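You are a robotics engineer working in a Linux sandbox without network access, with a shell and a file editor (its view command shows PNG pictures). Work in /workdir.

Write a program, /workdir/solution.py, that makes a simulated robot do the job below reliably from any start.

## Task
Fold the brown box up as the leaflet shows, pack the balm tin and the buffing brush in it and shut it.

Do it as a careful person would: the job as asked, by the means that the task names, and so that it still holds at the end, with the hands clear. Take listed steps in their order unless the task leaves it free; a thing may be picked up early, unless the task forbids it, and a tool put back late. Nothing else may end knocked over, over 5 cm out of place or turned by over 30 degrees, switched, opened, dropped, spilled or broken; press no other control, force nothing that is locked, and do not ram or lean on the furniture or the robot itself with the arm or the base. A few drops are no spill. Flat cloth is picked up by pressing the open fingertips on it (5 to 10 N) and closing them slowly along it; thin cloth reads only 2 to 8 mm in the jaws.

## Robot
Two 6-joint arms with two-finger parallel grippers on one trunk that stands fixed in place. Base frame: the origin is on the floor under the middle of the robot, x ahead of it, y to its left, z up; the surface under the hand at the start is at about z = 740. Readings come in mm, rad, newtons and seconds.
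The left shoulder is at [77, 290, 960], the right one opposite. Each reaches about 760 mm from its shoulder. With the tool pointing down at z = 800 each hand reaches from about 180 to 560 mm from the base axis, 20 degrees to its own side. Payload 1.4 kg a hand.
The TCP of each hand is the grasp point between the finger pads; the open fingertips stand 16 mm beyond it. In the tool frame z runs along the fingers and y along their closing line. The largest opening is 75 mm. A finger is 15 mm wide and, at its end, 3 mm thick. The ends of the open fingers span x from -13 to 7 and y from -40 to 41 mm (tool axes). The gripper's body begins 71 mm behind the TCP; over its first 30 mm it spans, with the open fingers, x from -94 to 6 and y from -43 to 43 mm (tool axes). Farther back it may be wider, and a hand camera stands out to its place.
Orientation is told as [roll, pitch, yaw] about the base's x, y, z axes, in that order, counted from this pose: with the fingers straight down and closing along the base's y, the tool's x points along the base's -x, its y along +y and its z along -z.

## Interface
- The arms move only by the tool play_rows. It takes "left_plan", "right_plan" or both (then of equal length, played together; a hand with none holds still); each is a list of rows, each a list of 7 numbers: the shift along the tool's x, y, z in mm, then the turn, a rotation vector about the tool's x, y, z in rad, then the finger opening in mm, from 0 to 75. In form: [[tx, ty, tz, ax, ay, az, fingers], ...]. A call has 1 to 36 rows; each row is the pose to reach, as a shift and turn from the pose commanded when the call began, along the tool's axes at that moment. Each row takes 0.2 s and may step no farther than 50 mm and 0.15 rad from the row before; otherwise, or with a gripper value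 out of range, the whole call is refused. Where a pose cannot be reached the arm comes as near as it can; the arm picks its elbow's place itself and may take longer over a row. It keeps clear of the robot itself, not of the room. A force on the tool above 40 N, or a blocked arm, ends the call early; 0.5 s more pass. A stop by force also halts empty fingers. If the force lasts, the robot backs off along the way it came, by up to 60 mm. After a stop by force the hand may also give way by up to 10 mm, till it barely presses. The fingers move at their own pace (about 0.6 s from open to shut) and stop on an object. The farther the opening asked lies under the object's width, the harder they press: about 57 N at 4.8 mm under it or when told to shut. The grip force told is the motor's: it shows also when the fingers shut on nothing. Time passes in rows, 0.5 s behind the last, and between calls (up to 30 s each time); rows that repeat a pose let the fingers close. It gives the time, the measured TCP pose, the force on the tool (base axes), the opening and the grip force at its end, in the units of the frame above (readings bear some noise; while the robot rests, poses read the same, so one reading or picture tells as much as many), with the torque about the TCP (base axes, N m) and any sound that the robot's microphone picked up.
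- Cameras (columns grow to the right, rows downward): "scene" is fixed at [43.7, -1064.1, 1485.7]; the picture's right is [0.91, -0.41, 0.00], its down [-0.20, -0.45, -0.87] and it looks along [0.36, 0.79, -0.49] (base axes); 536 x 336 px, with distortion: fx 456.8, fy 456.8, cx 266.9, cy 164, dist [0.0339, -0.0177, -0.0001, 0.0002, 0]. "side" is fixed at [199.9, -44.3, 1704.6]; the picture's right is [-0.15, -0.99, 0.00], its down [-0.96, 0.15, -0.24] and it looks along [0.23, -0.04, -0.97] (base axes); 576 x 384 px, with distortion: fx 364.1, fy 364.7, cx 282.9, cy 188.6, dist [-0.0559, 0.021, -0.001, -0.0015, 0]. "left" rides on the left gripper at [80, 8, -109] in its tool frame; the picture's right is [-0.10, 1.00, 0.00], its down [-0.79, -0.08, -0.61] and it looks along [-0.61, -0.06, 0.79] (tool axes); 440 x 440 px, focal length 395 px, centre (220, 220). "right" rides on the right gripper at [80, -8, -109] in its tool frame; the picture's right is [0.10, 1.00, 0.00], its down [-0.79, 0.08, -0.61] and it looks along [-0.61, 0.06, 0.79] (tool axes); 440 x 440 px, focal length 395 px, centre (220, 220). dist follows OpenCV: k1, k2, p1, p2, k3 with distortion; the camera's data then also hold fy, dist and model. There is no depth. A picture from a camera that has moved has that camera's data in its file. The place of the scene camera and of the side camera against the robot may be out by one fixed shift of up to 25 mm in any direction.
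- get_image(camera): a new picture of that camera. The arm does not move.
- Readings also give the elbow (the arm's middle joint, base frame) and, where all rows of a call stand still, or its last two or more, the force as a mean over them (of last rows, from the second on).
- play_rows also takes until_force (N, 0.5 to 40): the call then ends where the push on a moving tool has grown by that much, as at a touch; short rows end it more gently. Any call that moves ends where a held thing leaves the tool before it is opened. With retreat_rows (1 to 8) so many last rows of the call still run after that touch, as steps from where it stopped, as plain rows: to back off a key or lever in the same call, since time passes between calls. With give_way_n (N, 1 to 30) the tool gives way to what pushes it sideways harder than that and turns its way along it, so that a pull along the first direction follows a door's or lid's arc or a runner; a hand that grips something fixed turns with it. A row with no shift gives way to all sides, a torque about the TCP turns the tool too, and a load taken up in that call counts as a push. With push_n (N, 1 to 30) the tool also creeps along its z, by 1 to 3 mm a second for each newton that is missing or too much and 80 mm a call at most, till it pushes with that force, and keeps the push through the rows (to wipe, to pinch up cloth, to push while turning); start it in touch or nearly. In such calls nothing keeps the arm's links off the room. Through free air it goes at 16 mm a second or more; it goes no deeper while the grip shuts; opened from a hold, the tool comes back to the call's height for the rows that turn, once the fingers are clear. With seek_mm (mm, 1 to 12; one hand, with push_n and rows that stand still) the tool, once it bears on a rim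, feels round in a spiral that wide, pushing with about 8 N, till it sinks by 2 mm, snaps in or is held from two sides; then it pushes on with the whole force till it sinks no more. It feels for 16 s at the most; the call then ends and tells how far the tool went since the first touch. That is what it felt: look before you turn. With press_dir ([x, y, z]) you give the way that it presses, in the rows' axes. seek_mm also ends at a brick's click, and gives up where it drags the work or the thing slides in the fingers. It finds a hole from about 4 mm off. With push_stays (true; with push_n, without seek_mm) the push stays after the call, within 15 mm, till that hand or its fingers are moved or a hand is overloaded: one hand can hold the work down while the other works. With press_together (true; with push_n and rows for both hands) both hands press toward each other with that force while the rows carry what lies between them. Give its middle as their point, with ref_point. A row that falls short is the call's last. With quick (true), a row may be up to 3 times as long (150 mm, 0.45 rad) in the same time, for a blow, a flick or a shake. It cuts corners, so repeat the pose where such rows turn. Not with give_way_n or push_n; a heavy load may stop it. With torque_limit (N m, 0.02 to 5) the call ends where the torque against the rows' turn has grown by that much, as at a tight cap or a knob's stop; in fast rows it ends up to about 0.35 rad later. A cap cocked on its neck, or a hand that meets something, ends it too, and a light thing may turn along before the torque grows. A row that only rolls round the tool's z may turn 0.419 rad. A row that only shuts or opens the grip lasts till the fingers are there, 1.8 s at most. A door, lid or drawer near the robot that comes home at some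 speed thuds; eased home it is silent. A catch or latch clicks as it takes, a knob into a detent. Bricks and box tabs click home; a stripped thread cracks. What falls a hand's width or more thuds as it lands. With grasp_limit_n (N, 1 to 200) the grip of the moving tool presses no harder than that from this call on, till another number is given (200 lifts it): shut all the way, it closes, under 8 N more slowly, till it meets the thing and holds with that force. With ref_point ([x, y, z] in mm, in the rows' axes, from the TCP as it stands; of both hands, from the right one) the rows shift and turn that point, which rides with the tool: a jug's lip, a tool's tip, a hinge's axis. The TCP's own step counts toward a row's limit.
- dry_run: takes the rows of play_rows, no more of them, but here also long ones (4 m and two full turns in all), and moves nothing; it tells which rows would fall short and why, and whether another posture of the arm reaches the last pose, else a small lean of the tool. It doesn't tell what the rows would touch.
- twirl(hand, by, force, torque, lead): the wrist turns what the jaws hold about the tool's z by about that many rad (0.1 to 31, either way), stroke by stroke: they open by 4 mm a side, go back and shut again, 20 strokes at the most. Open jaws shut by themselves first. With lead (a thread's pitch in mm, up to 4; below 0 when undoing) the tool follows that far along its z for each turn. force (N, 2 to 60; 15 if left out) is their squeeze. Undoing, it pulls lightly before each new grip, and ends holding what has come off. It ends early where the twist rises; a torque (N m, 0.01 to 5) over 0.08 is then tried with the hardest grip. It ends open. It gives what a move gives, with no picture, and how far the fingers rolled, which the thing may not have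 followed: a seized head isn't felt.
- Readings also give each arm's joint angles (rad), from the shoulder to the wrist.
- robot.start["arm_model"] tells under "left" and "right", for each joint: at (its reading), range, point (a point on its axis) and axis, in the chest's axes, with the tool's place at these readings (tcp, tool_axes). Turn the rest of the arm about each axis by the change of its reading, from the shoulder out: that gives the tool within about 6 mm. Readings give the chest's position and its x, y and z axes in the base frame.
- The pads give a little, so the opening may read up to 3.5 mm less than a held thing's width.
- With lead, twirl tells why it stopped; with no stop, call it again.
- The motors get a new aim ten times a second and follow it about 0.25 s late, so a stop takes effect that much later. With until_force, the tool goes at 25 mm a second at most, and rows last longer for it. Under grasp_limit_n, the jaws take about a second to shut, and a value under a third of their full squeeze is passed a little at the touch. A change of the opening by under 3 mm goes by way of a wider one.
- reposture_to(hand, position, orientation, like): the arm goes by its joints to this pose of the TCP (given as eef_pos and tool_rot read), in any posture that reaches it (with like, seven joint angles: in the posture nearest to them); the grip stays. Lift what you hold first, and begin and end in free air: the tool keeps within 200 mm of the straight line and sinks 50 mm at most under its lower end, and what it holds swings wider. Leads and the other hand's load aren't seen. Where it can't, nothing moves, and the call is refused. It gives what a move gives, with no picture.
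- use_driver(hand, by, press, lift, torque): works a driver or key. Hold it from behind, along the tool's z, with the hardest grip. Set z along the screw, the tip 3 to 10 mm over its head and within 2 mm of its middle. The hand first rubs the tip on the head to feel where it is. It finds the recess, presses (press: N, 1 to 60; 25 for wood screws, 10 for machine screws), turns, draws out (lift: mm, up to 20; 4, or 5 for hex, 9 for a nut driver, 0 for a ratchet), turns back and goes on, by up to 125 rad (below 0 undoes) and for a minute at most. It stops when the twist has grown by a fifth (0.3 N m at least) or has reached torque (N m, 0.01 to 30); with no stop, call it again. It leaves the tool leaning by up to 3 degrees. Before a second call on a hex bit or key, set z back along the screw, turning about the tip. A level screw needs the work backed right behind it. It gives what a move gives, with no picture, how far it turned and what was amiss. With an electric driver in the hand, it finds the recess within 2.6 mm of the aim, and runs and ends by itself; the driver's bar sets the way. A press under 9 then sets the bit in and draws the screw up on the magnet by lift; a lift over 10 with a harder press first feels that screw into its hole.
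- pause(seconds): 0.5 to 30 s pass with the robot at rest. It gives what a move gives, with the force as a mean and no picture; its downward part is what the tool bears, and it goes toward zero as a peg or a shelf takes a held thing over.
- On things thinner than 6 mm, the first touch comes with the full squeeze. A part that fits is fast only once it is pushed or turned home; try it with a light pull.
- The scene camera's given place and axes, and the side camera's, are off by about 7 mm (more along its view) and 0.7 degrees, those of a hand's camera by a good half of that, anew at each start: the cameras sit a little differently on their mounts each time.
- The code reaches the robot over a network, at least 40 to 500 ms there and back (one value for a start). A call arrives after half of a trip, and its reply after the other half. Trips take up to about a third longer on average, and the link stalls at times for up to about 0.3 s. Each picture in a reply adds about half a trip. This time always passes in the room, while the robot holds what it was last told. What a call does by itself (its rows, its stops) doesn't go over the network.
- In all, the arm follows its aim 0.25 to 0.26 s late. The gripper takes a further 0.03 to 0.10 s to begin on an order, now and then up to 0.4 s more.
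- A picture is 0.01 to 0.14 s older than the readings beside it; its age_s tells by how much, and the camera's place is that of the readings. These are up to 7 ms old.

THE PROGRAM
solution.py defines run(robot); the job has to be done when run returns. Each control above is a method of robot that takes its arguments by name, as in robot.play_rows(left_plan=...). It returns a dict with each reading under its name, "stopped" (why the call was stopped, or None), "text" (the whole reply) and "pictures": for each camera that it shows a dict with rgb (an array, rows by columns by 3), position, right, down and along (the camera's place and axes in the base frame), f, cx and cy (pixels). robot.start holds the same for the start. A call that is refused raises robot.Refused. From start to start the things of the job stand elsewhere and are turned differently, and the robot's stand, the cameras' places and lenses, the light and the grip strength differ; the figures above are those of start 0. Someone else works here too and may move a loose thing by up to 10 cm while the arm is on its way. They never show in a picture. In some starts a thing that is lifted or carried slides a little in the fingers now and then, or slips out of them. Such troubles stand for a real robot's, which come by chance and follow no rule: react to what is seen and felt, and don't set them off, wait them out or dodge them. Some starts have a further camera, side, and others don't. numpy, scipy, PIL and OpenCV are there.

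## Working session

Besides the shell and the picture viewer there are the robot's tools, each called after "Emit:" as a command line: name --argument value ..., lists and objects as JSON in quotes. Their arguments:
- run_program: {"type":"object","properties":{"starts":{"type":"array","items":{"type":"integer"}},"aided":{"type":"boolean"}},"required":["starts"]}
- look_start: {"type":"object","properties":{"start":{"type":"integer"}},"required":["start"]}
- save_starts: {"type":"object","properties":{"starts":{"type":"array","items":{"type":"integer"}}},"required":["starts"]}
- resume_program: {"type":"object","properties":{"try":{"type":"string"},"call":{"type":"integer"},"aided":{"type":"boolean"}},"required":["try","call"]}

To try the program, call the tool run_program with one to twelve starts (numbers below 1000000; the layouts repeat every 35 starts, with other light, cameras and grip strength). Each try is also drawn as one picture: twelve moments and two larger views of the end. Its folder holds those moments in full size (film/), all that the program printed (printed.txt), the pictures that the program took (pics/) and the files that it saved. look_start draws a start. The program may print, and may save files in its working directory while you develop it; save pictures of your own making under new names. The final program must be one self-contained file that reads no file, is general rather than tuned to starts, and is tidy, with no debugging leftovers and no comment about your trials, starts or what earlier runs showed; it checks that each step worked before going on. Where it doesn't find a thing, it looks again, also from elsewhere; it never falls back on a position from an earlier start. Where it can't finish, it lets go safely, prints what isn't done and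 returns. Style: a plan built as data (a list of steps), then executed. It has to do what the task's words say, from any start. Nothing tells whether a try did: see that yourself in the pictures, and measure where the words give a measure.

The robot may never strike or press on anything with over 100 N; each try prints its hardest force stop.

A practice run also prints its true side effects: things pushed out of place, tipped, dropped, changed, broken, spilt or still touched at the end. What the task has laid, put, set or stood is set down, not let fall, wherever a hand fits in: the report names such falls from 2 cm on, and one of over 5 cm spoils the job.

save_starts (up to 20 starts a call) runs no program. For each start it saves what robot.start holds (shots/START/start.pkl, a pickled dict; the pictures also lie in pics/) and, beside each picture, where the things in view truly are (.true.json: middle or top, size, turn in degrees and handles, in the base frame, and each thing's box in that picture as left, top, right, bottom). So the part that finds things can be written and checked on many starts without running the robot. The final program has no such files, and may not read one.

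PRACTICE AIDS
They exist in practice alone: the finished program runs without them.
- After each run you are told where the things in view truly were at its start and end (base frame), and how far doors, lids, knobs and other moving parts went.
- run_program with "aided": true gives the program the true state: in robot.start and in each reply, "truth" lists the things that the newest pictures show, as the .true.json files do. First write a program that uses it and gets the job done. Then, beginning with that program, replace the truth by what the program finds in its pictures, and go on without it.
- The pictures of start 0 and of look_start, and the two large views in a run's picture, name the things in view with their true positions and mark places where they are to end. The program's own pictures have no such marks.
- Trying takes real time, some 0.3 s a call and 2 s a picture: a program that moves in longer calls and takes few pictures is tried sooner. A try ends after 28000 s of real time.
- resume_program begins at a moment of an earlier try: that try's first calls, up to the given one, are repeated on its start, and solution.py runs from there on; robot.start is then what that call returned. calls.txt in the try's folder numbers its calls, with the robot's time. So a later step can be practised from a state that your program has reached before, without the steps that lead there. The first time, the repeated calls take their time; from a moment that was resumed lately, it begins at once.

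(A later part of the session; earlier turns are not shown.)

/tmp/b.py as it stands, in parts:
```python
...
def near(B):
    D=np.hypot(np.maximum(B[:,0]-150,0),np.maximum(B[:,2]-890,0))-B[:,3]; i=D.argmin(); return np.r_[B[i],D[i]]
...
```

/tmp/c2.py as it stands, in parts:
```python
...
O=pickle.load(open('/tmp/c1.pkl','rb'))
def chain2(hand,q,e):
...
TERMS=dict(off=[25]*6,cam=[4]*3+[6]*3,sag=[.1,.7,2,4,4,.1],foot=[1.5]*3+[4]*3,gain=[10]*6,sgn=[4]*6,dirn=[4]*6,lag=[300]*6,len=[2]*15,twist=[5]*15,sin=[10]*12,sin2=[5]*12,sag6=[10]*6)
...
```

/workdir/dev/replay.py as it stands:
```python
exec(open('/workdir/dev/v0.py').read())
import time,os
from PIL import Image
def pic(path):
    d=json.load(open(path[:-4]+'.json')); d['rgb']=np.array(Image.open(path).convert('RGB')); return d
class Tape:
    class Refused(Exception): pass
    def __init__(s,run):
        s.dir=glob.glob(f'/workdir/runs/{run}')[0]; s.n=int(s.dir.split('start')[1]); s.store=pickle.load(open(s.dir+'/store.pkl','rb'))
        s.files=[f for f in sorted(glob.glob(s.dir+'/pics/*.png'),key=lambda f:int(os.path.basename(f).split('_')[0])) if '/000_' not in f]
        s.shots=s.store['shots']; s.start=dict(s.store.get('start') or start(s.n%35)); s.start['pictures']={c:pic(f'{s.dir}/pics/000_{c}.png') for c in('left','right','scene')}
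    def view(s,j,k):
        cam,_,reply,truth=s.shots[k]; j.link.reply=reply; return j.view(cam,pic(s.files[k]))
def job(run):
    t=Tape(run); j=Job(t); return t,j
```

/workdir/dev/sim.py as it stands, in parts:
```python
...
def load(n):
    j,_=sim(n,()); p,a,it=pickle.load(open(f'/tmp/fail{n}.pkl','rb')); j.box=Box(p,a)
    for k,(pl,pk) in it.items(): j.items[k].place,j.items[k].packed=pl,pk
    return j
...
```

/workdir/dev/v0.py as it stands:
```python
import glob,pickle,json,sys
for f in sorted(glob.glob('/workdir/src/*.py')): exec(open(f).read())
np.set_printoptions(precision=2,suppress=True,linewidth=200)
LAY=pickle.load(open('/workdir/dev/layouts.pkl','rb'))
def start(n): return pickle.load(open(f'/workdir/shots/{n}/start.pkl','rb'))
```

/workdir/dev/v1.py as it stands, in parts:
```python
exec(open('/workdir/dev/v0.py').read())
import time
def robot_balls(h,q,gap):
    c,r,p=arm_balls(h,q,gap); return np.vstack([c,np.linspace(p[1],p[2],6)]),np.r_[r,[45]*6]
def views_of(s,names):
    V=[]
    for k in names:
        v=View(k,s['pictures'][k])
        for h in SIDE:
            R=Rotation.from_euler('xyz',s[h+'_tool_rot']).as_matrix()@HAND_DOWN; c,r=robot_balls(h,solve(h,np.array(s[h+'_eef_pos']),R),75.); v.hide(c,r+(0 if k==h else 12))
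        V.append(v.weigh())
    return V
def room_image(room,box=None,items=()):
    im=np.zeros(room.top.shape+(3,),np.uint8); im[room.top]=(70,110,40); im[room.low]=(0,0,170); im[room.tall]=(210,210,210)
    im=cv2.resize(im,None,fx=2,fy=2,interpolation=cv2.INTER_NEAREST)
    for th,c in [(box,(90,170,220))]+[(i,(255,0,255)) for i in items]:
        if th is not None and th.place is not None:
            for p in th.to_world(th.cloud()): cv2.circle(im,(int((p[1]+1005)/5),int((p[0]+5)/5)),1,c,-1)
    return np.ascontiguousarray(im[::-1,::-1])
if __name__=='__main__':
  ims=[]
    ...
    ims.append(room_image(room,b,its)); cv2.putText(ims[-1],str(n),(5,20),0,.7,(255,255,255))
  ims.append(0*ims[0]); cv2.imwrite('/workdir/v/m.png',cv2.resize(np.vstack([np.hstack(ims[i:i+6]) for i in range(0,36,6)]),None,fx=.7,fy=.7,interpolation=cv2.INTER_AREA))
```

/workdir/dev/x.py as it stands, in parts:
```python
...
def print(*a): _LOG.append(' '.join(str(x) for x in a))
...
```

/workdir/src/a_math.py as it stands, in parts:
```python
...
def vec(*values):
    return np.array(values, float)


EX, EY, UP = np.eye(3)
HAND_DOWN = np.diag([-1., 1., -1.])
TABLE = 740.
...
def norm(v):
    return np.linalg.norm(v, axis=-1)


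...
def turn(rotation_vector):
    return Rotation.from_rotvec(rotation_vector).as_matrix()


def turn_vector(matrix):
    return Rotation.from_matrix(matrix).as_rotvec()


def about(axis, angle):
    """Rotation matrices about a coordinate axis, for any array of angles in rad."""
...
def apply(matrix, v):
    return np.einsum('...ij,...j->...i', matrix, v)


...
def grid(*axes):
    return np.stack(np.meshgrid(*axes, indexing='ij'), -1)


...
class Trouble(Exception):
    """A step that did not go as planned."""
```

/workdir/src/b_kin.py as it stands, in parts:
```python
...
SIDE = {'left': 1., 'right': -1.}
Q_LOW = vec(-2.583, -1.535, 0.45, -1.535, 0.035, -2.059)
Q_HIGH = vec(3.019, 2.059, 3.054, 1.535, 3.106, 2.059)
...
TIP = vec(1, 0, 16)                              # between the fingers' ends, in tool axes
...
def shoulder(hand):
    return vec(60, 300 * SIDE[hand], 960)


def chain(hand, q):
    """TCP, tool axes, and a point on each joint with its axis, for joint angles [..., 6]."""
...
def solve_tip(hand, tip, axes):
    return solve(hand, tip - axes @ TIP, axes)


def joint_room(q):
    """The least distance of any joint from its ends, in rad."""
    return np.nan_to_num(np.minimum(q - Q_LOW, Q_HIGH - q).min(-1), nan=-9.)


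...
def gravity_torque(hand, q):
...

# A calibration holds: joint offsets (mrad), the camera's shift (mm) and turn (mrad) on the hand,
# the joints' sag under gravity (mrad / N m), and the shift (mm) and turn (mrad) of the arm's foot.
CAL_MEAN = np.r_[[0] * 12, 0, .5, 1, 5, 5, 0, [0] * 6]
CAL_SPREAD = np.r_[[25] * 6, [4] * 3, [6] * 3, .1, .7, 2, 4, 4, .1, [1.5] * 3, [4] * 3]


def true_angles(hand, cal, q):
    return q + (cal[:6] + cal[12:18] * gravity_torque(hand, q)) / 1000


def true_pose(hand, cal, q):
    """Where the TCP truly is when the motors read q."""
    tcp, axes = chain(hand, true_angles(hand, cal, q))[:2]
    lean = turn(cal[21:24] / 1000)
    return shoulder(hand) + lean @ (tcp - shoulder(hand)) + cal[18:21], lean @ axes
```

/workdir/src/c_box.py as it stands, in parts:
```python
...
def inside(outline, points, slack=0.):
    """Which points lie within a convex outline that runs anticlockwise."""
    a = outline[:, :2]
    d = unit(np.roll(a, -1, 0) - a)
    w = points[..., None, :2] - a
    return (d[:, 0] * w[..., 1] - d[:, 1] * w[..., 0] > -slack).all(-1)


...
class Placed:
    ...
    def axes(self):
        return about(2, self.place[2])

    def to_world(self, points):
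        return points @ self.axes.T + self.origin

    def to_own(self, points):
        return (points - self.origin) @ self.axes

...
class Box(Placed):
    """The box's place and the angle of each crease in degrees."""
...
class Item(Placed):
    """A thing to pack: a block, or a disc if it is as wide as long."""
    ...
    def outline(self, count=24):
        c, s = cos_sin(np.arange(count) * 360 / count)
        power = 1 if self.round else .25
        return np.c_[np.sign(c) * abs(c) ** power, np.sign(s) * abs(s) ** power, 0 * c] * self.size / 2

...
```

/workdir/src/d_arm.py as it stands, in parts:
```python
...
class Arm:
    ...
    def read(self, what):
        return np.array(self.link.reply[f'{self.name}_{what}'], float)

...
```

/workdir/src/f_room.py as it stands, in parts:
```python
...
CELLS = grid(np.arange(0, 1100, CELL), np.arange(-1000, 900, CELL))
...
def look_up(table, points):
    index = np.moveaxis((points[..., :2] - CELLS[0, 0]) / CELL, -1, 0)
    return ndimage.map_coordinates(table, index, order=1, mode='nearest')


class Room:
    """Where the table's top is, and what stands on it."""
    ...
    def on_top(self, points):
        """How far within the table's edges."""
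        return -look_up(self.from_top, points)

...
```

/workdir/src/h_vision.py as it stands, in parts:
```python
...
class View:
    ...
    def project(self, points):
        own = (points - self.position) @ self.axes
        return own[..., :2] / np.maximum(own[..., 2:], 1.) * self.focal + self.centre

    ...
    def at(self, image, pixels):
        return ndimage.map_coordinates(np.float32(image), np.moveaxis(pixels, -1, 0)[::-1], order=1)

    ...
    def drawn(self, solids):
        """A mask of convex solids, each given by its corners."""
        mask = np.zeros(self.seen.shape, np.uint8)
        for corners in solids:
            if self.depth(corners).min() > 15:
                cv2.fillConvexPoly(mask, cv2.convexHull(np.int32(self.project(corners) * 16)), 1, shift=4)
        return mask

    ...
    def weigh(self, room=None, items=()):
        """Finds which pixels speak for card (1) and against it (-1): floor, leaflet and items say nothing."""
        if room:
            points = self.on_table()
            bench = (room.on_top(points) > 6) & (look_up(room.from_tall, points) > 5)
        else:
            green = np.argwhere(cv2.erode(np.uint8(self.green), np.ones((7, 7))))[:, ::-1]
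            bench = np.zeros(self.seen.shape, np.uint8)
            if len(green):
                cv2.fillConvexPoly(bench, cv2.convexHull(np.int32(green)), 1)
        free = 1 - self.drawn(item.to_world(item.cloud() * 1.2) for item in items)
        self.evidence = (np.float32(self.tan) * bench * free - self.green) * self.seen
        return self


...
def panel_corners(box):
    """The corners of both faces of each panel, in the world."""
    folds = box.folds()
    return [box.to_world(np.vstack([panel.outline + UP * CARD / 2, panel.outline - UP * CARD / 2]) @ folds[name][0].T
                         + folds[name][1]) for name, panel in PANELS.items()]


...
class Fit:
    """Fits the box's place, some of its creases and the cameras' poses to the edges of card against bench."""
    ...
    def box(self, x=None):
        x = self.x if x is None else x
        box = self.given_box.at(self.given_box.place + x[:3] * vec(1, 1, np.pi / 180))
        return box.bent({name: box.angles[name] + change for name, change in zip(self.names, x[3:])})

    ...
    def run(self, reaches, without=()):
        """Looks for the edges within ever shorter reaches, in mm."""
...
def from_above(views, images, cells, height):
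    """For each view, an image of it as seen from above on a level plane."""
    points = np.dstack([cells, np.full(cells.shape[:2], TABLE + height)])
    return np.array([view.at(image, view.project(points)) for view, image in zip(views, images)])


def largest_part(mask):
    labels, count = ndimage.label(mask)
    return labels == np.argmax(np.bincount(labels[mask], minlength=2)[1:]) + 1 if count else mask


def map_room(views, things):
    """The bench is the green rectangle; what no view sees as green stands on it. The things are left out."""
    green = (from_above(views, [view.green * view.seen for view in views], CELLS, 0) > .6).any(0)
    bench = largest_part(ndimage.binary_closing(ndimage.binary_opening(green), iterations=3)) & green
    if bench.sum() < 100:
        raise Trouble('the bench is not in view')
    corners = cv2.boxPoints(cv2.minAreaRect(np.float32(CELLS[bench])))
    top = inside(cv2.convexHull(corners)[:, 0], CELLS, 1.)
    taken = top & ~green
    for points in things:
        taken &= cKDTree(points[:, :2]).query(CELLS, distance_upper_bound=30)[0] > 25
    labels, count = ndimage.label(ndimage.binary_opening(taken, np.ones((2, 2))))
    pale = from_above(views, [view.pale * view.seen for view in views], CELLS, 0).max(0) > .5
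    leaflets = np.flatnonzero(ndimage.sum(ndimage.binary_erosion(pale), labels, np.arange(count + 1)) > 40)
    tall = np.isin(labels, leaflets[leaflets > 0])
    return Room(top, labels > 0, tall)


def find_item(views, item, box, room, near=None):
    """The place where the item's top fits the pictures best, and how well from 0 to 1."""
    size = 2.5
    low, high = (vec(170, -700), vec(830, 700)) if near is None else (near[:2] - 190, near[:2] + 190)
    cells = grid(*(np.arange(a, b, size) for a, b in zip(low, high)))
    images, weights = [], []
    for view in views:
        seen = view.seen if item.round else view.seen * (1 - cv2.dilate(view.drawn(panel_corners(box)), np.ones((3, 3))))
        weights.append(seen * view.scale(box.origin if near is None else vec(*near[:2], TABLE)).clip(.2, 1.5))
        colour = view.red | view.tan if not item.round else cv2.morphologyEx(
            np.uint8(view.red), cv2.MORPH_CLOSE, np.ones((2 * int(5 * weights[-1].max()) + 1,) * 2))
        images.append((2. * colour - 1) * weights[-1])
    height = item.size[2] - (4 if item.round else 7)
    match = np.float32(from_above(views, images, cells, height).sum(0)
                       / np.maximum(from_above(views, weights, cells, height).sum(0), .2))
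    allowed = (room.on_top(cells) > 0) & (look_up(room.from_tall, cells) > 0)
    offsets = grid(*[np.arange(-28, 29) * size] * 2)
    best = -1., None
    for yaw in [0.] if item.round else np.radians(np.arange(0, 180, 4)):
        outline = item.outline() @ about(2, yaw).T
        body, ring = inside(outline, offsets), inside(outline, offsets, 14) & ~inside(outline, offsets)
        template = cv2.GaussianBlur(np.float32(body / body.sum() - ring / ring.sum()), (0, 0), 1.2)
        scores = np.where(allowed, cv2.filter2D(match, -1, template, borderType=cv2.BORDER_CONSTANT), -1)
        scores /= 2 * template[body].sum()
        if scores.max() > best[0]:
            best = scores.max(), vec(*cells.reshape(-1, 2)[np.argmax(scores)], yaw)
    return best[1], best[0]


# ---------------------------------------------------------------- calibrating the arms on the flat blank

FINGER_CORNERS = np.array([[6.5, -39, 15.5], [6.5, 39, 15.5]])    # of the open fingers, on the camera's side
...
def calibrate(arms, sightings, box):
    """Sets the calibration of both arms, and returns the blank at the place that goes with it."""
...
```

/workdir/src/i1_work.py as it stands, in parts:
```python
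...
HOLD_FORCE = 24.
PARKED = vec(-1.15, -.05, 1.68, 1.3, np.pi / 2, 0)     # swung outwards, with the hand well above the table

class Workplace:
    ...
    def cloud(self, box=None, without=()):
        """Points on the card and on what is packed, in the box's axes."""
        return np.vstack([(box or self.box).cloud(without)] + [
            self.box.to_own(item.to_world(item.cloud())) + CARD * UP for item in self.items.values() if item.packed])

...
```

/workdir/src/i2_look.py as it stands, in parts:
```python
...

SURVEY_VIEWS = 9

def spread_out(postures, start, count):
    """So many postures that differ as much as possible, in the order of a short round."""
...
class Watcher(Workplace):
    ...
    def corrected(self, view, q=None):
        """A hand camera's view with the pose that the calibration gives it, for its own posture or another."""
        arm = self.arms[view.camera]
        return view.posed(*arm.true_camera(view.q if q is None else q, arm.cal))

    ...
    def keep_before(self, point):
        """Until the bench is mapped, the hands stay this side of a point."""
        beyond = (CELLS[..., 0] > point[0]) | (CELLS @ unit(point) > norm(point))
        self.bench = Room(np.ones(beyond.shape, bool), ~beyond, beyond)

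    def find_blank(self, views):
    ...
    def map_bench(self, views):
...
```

```bash
cd /workdir; export OMP_NUM_THREADS=1 OPENBLAS_NUM_THREADS=1; cat > /tmp/c4.py <<'E'
s=open('/tmp/c2.py').read(); exec(s[:s.index("def fit")])
def fit(n,h,terms,idx=None,noise=(.3,1.),mean={},tip=True):
    o=O[n]; D=[d for d in o['D'] if d['h']==h]
    if idx is not None: D=[D[i] for i in idx]
    q=np.array([d['q'] for d in D]); dr=np.sign([d['d'] for d in D]); tau=np.array([gravity_torque(h,x) for x in q])
    tr=LAY[n]; B=Box(o['box']); Tb=Box((*tr[2][:2],np.radians(tr[3])))
    P=Tb.to_world(B.to_own(np.array([d['p'] for d in D]))); R=Tb.axes@B.axes.T@np.array([d['R'] for d in D])
    W=np.array([np.linalg.cholesky(np.linalg.inv(d['cov']*.5+np.diag([noise[0]]*3+[noise[1]]*3)**2)).T for d in D])
    tips=np.nanmedian([d['tips'] for d in D],0); f,c=o['f'][h]
    def un(x):
        u={k:np.zeros(len(v))+mean.get(k,0) for k,v in TERMS.items()}; i=0
        for k,sp in terms.items(): u[k]=u[k]+x[i:i+len(sp)]*sp; i+=len(sp)
        return u
    def pose(u,q,tau,dr):
        qq=q+(u['off']+(u['sag']+CAL_MEAN[12:18])*tau+u['gain']*(q-(Q_LOW+Q_HIGH)/2)+u['sgn']*np.tanh(tau/.1)+u['dirn']*dr)/1000
        e=np.zeros((6,6)); e[0]=u['foot']; e[0,0]+=mean.get('tie',0)*u['off'][3]; return chain2(h,qq,e)
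    def res(x):
        u=un(x); p,r=pose(u,q,tau,dr); mp,mr=o['mount'][h]; mp=mp+u['cam'][:3]; mr=turn(u['cam'][3:]/1000)@mr
        E=np.c_[p+r@mp-P,turn_vector(r@mr@np.swapaxes(R,1,2))*1000]; own=(FINGER_CORNERS-mp)@mr
        return np.r_[apply(W,E).ravel(),x,np.nan_to_num((own[:,:2]/own[:,2:]*f+c-tips)/.5).ravel()*tip]
    r=least_squares(res,np.zeros(sum(map(len,terms.values()))),loss='soft_l1',f_scale=2,ftol=1e-4); u=un(r.x)
    def tipof(q):
        p,r=pose(u,q,np.array([gravity_torque(h,x) for x in q]),0); return p+r@TIP
    return tipof,u
rng=np.random.default_rng(0)
def working(n,h):
    c=LAY[n][2]; k=3000; l,a,r=rng.uniform(0,[.8,6.3,6.3],(k,3)).T; ax=about(2,a)@about(1,l)@about(2,r)@HAND_DOWN
    q=solve_tip(h,vec(430,(c[1]+0)/2,760)+rng.uniform(-1,1,(k,3))*vec(150,200,20),ax); return q[joint_room(q)>.05][:100]
T0={k:TERMS[k] for k in('off','cam','sag','foot')}
WIDE=dict(T0,off=[10,15,10,45,25,35],foot=[12,5,4,6,14,2],sag=[.1,.5,1,2,3,.1],cam=[4,4,6,5,5,5])
TIE=dict(WIDE,foot=[4,4,4,5,10,2])
SG=dict(sgn=vec(0,.7,0,2.2,2.3,1.5),sag=vec(0,-.2,-.8,0,-1.5,0)); DR=dict(SG,dirn=vec(0,-.6,0,-1.3,-1.9,-1.6))
models={'A':(T0,{},(.6,2.),1),'wide':(WIDE,{},(.6,2.),1),'sgn':(WIDE,SG,(.6,2.),1),'sgn3':(WIDE,SG,(.4,3.),1),'dir':(WIDE,DR,(.4,1.5),1),'tie':(TIE,dict(SG,tie=.235,foot=vec(0,0,0,0,-12,0)),(.6,2.),1),'notip':(WIDE,SG,(.6,2.),0)}
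R={}
for n in O:
  for h in SIDE:
    Q=working(n,h); full,u=fit(n,h,dict(WIDE,sgn=[2]*6,dirn=[2]*6,gain=[5]*6),mean=DR); ref=full(Q); qs=np.array([d['q'] for d in O[n]['D'] if d['h']==h]); print(n,h,u['gain'],u['foot'],u['off'])
    for N in (9,14):
      for rep in range(2):
        sub=rng.permutation(len(qs))[:25]; pk=spread_out(qs[sub],qs[sub[0]],N); idx=[np.argmin(norm(qs-p)) for p in pk]
        for m,(t,mean,no,tip) in models.items(): R.setdefault((N,m),[]).append(np.sqrt(((fit(n,h,t,idx,no,mean,tip)[0](Q)-ref)**2).mean(0)))
for k,v in R.items(): print(k,np.mean(v,0),np.max(norm(np.array(v))).round(1))
E
python3 /tmp/c4.py
```

```text
3 left [ 2.77  0.5  -0.17 -0.51  3.22 -0.3 ] [ -2.45  -3.17   1.39  -0.36 -22.24   0.01] [ -0.35   9.88  12.87 -15.06  22.6   -5.31]
3 right [ 1.11  1.55  1.07 -2.47 -0.61 -0.1 ] [15.9   0.4  -5.15 -2.03 -9.7   0.38] [ 10.61   1.48  -6.13  71.9   23.41 -44.12]
20 left [ 4.38  5.73  0.15 -0.72  5.28 -0.46] [ 14.78   0.86  -5.94   4.74 -15.65   0.08] [-1.89  1.69  1.7  66.66  1.69 16.17]
20 right [ 1.09  0.6   2.79  0.94 -2.23  0.28] [  4.76   1.7   -3.3   -4.15 -10.22  -0.15] [ -3.84   3.78  -9.18  28.94  -2.71 -20.03]
26 left [ 0.97  1.57 -1.74 -3.79  0.88 -0.05] [-13.63   0.72  -1.22   0.91  -1.9    0.12] [ -3.12  -9.58   1.03 -47.05 -17.85 -10.49]
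26 right [11.03  1.43  2.24  0.24  5.43 -0.82] [-10.98  -3.53  -0.32  -6.35 -22.07  -0.41] [-11.71   9.93  -5.86 -33.26 -11.03  64.31]
(9, 'A') [1.3  0.64 0.9 ] 3.8
(9, 'wide') [0.91 0.57 0.7 ] 1.9
(9, 'sgn') [0.7  0.49 0.57] 1.7
(9, 'sgn3') [0.69 0.5  0.63] 1.7
(9, 'dir') [0.69 0.47 0.51] 1.8
(9, 'tie') [0.69 0.49 0.56] 1.7
(9, 'notip') [0.65 0.54 1.16] 2.4
(14, 'A') [1.1  0.67 0.68] 3.9
(14, 'wide') [0.8  0.58 0.57] 2.1
(14, 'sgn') [0.58 0.45 0.45] 1.9
(14, 'sgn3') [0.6  0.45 0.48] 1.7
(14, 'dir') [0.59 0.38 0.42] 1.8
(14, 'tie') [0.58 0.45 0.45] 1.9
(14, 'notip') [0.65 0.54 1.07] 2.4
```

```bash
cd /workdir; export OMP_NUM_THREADS=1 OPENBLAS_NUM_THREADS=1; cat > tools/ed.py <<'E'
def sub(f,a,b,cnt=1):
    f='/workdir/'+f; s=open(f).read(); assert a in s,(f,a); open(f,'w').write(s.replace(a,b,cnt))
def between(f,a,b,new):
    f='/workdir/'+f; s=open(f).read(); i=s.index(a); j=s.index(b,i+1) if b else len(s); open(f,'w').write(s[:i]+new+s[j:])
E
python3 - <<'E'
exec(open('/workdir/tools/ed.py').read())
between('src/b_kin.py','# A calibration holds',None,'''# A calibration holds: joint offsets (mrad), the camera's shift (mm) and turn (mrad) on the hand,
# the joints' sag under gravity (mrad / N m), and the shift (mm) and turn (mrad) of the arm's foot.
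CAL_MEAN = np.r_[[0] * 12, 0, .3, .2, 5, 3.5, 0, 0, 0, 0, 0, -12, 0]
CAL_SPREAD = np.r_[10, 15, 10, 45, 25, 35, 4, 4, 6, 5, 5, 5, .1, .5, 1, 2, 3, .1, 4, 4, 4, 5, 10, 2]
JOINT_PLAY = vec(0, .7, 0, 2.2, 2.3, 1.5)        # mrad, taken up by the arm's weight


def true_angles(hand, cal, q):
    torque = gravity_torque(hand, q)
    return q + (cal[:6] + cal[12:18] * torque + JOINT_PLAY * np.tanh(torque / .1)) / 1000


def true_foot(hand, cal):
    """The arm's shoulder and lean. The readings are true at a hand that points down, whatever joint 4's offset."""
    return shoulder(hand) + cal[18:21] + .235 * cal[3] * EX, turn(cal[21:24] / 1000)


def true_pose(hand, cal, q):
    """Where the TCP truly is when the motors read q."""
    (tcp, axes), (foot, lean) = chain(hand, true_angles(hand, cal, q))[:2], true_foot(hand, cal)
    return foot + lean @ (tcp - shoulder(hand)), lean @ axes


def rough_readings(hand, cal, tip, axes):
    """What the motors read, but for the sag, when the fingers truly are at these poses."""
    foot, lean = true_foot(hand, cal)
    return solve_tip(hand, shoulder(hand) + (tip - foot) @ lean, lean.T @ axes) - cal[:6] / 1000


''')
sub('src/i1_work.py','PARKED = vec(-1.15,','PARKED = vec(-1.5,')
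sub('src/i2_look.py','SURVEY_VIEWS = 9','SURVEY_VIEWS = 10')
between('src/h_vision.py','def map_room','def find_item','''def map_room(views, things):
    """The bench is what is green; what no view sees as green stands on it. The things are left out."""
    green = (from_above(views, [view.green * view.seen for view in views], CELLS, 0) > .7).any(0)
    loose = cKDTree(np.vstack(things)[:, :2]).query(CELLS, distance_upper_bound=40)[0] < 30
    bench = largest_part(ndimage.binary_opening(green | loose)) & ndimage.binary_opening(green, np.ones((2, 2)))
    if bench.sum() < 100:
        raise Trouble('the bench is not in view')
    top = inside(cv2.convexHull(np.float32(CELLS[bench]))[:, 0], CELLS, 1.)
    low = ndimage.binary_opening(top & ~green & ~loose, np.ones((2, 2)))
    pale = (from_above(views, [view.pale * view.seen for view in views], CELLS, 0) > .5).any(0)
    tall = ndimage.binary_opening(ndimage.binary_closing(pale & low, iterations=3), np.ones((4, 4)))
    return Room(top, low, ndimage.binary_dilation(tall, iterations=4, mask=low | tall))


''')
E
cat > dev/v2.py <<'E'
exec(open('/workdir/dev/replay.py').read())
s_=open('/workdir/dev/v1.py').read(); exec(s_[s_.index('def robot_balls'):s_.index("if __name__")])
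ims=[]
for n in (0,20,26):
    t,j=job(f'072_start{n}')
    j.keep_before(vec(520,1)); j.box=j.find_blank([j.view('scene',t.start['pictures']['scene'])])
    V=[t.view(j,k) for k in range(19)][:18]
    j.calibrate(V); tr=LAY[n]
    V=[j.corrected(v) for v in V]+[t.view(j,k) for k in range(19,len(t.shots))]
    j.map_bench(V); print(n,j.box.place[:2]-tr[2][:2],j.items['tin'].place[:2]-tr[4][:2],j.items['brush'].place[:2]-tr[5][:2],[find_item(V,i,j.box,j.bench)[1] for i in j.items.values()])
    ims.append(room_image(j.bench,j.box,j.items.values()))
cv2.imwrite('/workdir/v/m.png',cv2.resize(np.hstack(ims),None,fx=1.5,fy=1.5))
E
python3 dev/v2.py
```

```text
0 [-0.02  3.09] [-1.  2.] [-12.   1.] [np.float32(0.63032746), np.float32(0.8071967)]
20 [0.12 0.27] [-3.5 -0.5] [-8.5  2. ] [np.float32(0.7085844), np.float32(0.91022044)]
26 [1.86 1.08] [2.5 1.5] [5.5 1. ] [np.float32(0.5932847), np.float32(0.8658508)]
```

View /workdir/v/m.png

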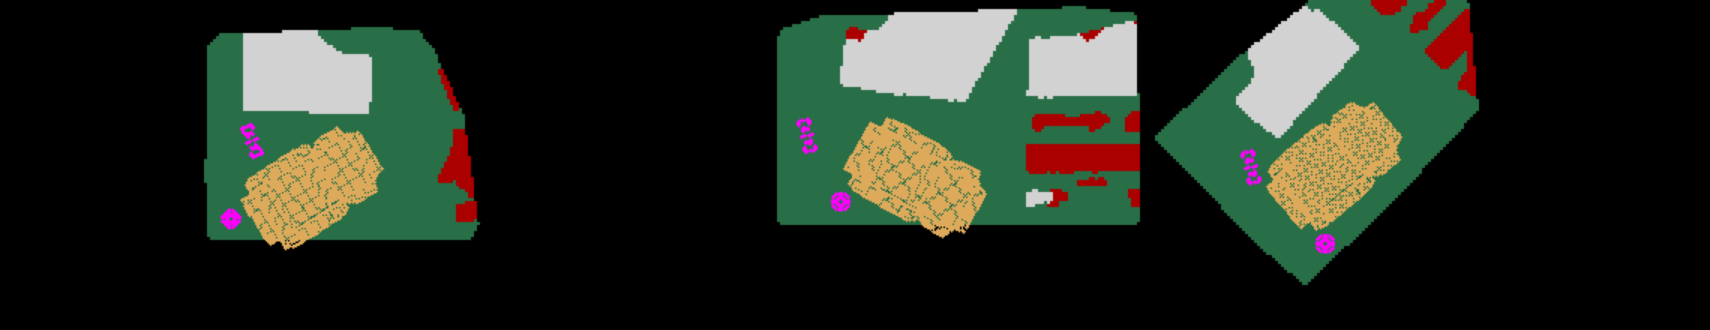

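```bash
cd /workdir; export OMP_NUM_THREADS=1 OPENBLAS_NUM_THREADS=1; cat > /tmp/p.py <<'E'
exec(open('/workdir/dev/replay.py').read())
rows=[]
for n in (0,20,26):
    t,j=job(f'072_start{n}'); j.keep_before(vec(520,1)); tr=LAY[n]; row=[]
    for P in (vec(*tr[4][:2],760),vec(*tr[5][:2],760)):
        c=0
        for k in range(len(t.shots)):
            v=t.view(j,k); u=v.project(P); 
            if v.at(v.seen,u[None])[0]>.9 and min(u)>45 and max(u)<395 and c<4:
                x,y=np.int32(u); im=pic(t.files[k])['rgb'][y-45:y+45,x-45:x+45]; m=np.dstack([v.red,v.tan,v.green])[y-45:y+45,x-45:x+45]*np.uint8(255)
                if im.shape[:2]==(90,90): row.append(np.vstack([im,m])); c+=1
        row+=[np.zeros((180,90,3),np.uint8)]*(4-c)
    rows.append(np.hstack(row))
Image.fromarray(cv2.resize(np.vstack(rows),None,fx=1.8,fy=1.8)).save('/workdir/v/a.png')
E
python3 /tmp/p.py
```

```text
(no output)
```

View /workdir/v/a.png

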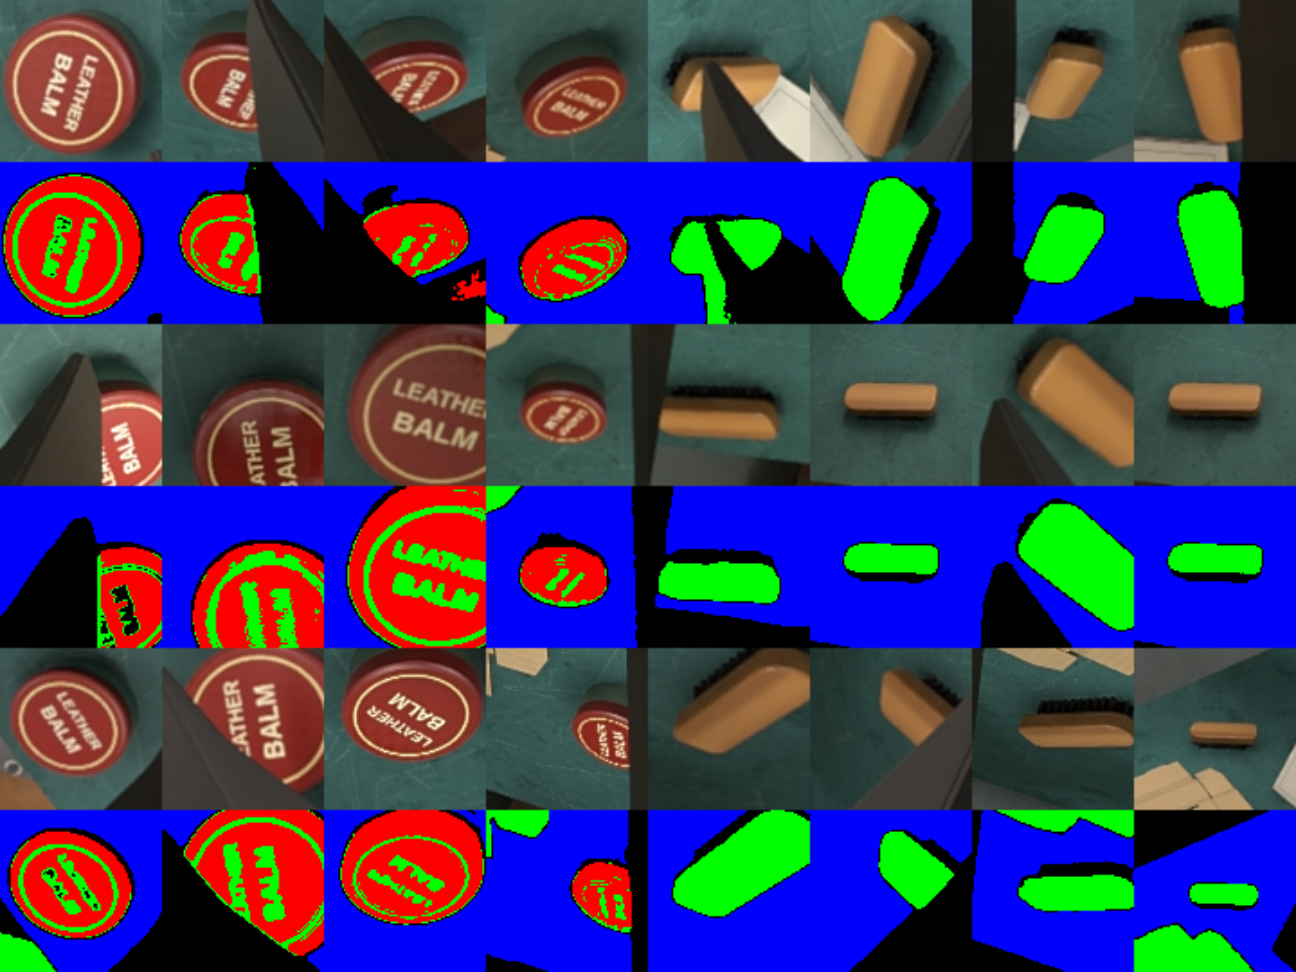

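```bash
cd /workdir; export OMP_NUM_THREADS=1 OPENBLAS_NUM_THREADS=1; cat > /tmp/p.py <<'E'
exec(open('/workdir/dev/replay.py').read())
rows=[]; keep={}
for n in (0,20,26):
    t,j=job(f'072_start{n}')
    j.keep_before(vec(520,1)); j.box=j.find_blank([j.view('scene',t.start['pictures']['scene'])])
    V=[t.view(j,k) for k in range(19)][:18]
    j.calibrate(V); tr=LAY[n]; row=[]
    V=[t.view(j,k) for k in range(len(t.shots))]
    for it,P,yaw in((j.items['tin'],tr[4],0),(j.items['brush'],tr[5],tr[6])):
        it.place=vec(*P[:2],np.radians(yaw)); cells=it.to_world(grid(np.arange(-80,80,.8),np.arange(-80,80,.8),[0.])[:,:,0])[...,:2]
        for h in (16,22,27):
            w=from_above(V,[v.seen for v in V],cells,h); m=from_above(V,[(v.red|v.tan)*v.seen for v in V],cells,h).sum(0)/np.maximum(w.sum(0),.1)
            im=np.dstack([m*255]*3).astype(np.uint8); cv2.polylines(im,[np.int32(it.outline()[:,1::-1]/.8+100)],True,(255,0,0)); row.append(im)
    rows.append(np.hstack(row))
Image.fromarray(np.vstack(rows)).save('/workdir/v/a.png')
print([x for x in json.load(open('/workdir/shots/0/pics/000_side.true.json'))['things'] if 'brush' in x['name'] or 'tin' in x['name']])
E
python3 /tmp/p.py
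```

```text
[{'name': 'balm tin', 'centre': [366.0, 123.0, 752.0], 'size': [53.0, 53.0, 25.0], 'yaw': 37.0, 'tilt': 0, 'foot_top_z': [740.0, 765.0], 'box': [206, 212, 227, 230]}, {'name': 'buffing brush', 'centre': [637.0, 54.0, 754.0], 'size': [104.0, 36.0, 29.0], 'yaw': 19.0, 'tilt': 0, 'foot_top_z': [740.0, 769.0], 'box': [218, 106, 243, 141]}]
```

View /workdir/v/a.png

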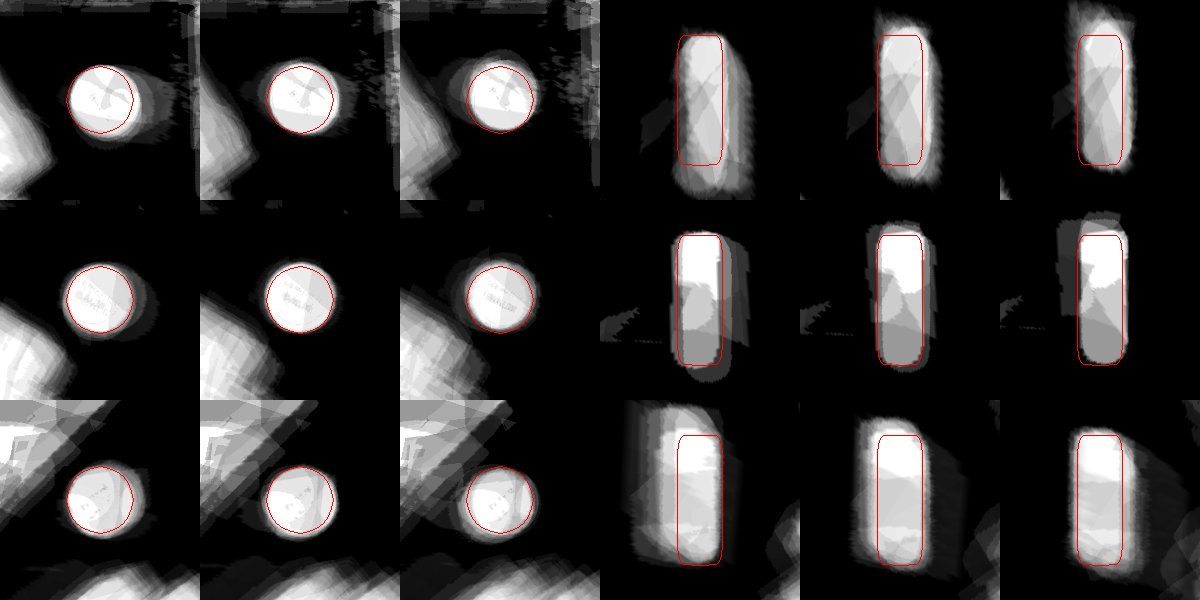

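```bash
cd /workdir; export OMP_NUM_THREADS=1 OPENBLAS_NUM_THREADS=1; python3 - <<'E'
exec(open('/workdir/tools/ed.py').read())
sub('src/h_vision.py','np.ones((4, 4)))\n    return Room','np.ones((7, 7)))\n    return Room')
between('src/h_vision.py','def find_item','# ---------------------------------------------------------------- calibrating','''def item_pixels(view, item, box, scale):
    """Which pixels have the item's colour, and which show something else; dark ones say nothing."""
    if item.round:
        lid = cv2.morphologyEx(np.uint8(view.red), cv2.MORPH_CLOSE, np.ones((2 * int(5 * scale) + 1,) * 2)) > 0
        return lid, (view.green | view.tan) & ~lid
    card = cv2.dilate(view.drawn(panel_corners(box)), np.ones((5, 5))) > 0
    return view.tan & ~card, view.green | view.red


def find_item(views, item, box, room, near=None, within=190.):
    """The place where the item's coloured part fits the pictures best, and how well from 0 to 1."""
    size = 2.5
    low, high = (vec(170, -700), vec(830, 700)) if near is None else (near[:2] - within - 70, near[:2] + within + 70)
    cells = grid(*(np.arange(a, b, size) for a, b in zip(low, high)))
    votes, weights = 0, 0
    for view in views:
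        scale = view.scale(vec(*(low + high) / 2, TABLE)).clip(.2, 1.5)
        own, other = (np.array([from_above([view], [pixels * view.seen], cells, item.size[2] - depth)[0]
                                for depth in (2, 10)]) for pixels in item_pixels(view, item, box, scale))
        votes += scale * (own.min(0) - other.max(0))
        weights += scale * (own.min(0) + other.max(0))
    match = np.float32(votes / np.maximum(weights, .2))
    allowed = (room.on_top(cells) > 0) & (look_up(room.from_tall, cells) > 0)
    if near is not None:
        allowed &= norm(cells - near[:2]) < within
    offsets = grid(*[np.arange(-28, 29) * size] * 2)
    best = -1., None
    for yaw in [0.] if item.round else np.radians(np.arange(0, 180, 3)):
        outline = item.outline() @ about(2, yaw).T
        body, ring = inside(outline, offsets), inside(outline, offsets, 14) & ~inside(outline, offsets)
        template = cv2.GaussianBlur(np.float32(body / body.sum() - ring / ring.sum()), (0, 0), 1.2)
        scores = np.where(allowed, cv2.filter2D(match, -1, template, borderType=cv2.BORDER_CONSTANT), -1)
        scores /= 2 * template[body].sum()
        if scores.max() > best[0]:
            best = scores.max(), vec(*cells.reshape(-1, 2)[np.argmax(scores)], yaw)
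    return best[1], best[0]


''')
E
python3 dev/v2.py; cat > dev/v3.py <<'E'
exec(open('/workdir/dev/v0.py').read())
s_=open('/workdir/dev/v1.py').read(); exec(s_[s_.index('def robot_balls'):s_.index("if __name__")])
ims=[]; R={}
for n in range(35):
    s=start(n); xe,yl,c,yaw,tin,br,by=LAY[n]; V=views_of(s,['scene','side']); b=Box((*c[:2],np.radians(yaw)))
    V=[Fit([v],b,[1e-3]*3,{},[(14,12)]).run((35,25,14,8,4,3)).view(0) for v in V]
    its=[Item('tin',(53,53,25)).at((*tin[:2],0)),Item('brush',(104,36,29)).at((*br[:2],np.radians(by)))]
    room=map_room(V,[b.to_world(b.cloud())]+[i.to_world(i.cloud()) for i in its]); o=[]
    for it in its:
        p,sc=find_item(V[:1],it,b,room); o.append(f'{(p[:2]-it.place[:2]).round()} {sc:.2f}')
    print(n,*o,end=' | '); R[n]=(room.top,room.low,room.tall)
    ims.append(room_image(room,b,its)); cv2.putText(ims[-1],str(n),(5,20),0,.7,(255,255,255))
ims.append(0*ims[0]); cv2.imwrite('/workdir/v/m.png',cv2.resize(np.vstack([np.hstack(ims[i:i+6]) for i in range(0,36,6)]),None,fx=.8,fy=.8,interpolation=cv2.INTER_AREA)); pickle.dump(R,open('/tmp/rooms.pkl','wb'))
E
python3 dev/v3.py
```

```text
0 [-0.02  3.09] [-1.   4.5] [-2.   3.5] [np.float32(0.90564173), np.float32(0.92192125)]
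20 [0.12 0.27] [-1.  -0.5] [-3.5  2. ] [np.float32(0.95482033), np.float32(0.9559249)]
26 [1.86 1.08] [0.  1.5] [3. 1.] [np.float32(0.8133865), np.float32(0.9498231)]
0 [-1. -3.] 0.75 [0. 4.] 0.78 | 1 [ 2. -2.] 0.72 [ 225. -122.] 0.45 | 2 [-86. -50.] 0.29 [12.  2.] 0.63 | 3 [296.  36.] 0.27 [ 6. -8.] 0.55 | 4 [-42. -68.] 0.33 [3. 4.] 0.76 | 5 [ 3. -0.] 0.74 [ 0. -2.] 0.94 | 6 [-1.  0.] 0.95 [-2. -2.] 0.93 | 7 [ 207. -748.] 0.21 [ 0. -2.] 0.87 | 8 [ 2. -1.] 0.87 [1. 0.] 0.79 | 9 [0. 3.] 0.96 [-1.  2.] 0.98 | 10 [ 0. -2.] 0.85 [0. 4.] 0.72 | 11 [-3.  2.] 0.97 [-2.  0.] 0.97 | 12 [-3.  4.] 0.47 [ 226. -308.] 0.30 | 13 [-0.  2.] 0.88 [ 10. -23.] 0.35 | 14 [-5. -2.] 0.36 [2. 0.] 0.79 | 15 [-7. -4.] 0.44 [4. 2.] 0.64 | 16 [-124.   -3.] 0.36 [ -6. -13.] 0.32 | 17 [ 170. -258.] 0.32 [ 156. -702.] 0.33 | 18 [-0.  2.] 0.96 [0. 0.] 0.97 | 19 [ -56. -186.] 0.28 [ 1. -0.] 0.79 | 20 [-4.  2.] 0.91 [-1. -0.] 0.90 | 21 [ -72. -151.] 0.28 [ 4. -5.] 0.65 | 22 [-1. -2.] 0.88 [-2.  2.] 0.73 | 23 [-2.  0.] 0.98 [-1.  2.] 0.94 | 24 [316. -64.] 0.27 [-0.  0.] 0.81 | 25 [-6. -4.] 0.63 [ 12. -10.] 0.44 | 26 [ 2. -1.] 0.85 [0. 1.] 0.84 | 27 [-3. -0.] 0.94 [-2.  6.] 0.51 | 28 [0. 0.] 0.76 [ 2. -4.] 0.61 | 29 [-2.  4.] 0.95 [0. 2.] 0.93 | 30 [ 1. -2.] 0.71 [180.  18.] 0.43 | 31 [1. 6.] 0.78 [8. 6.] 0.50 | 32 [-2.  1.] 0.89 [221. -58.] 0.42 | 33 [-2. -1.] 0.97 [-0.  1.] 0.96 | 34 [ 2. -1.] 0.57 [ 4. -6.] 0.56 | 
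```

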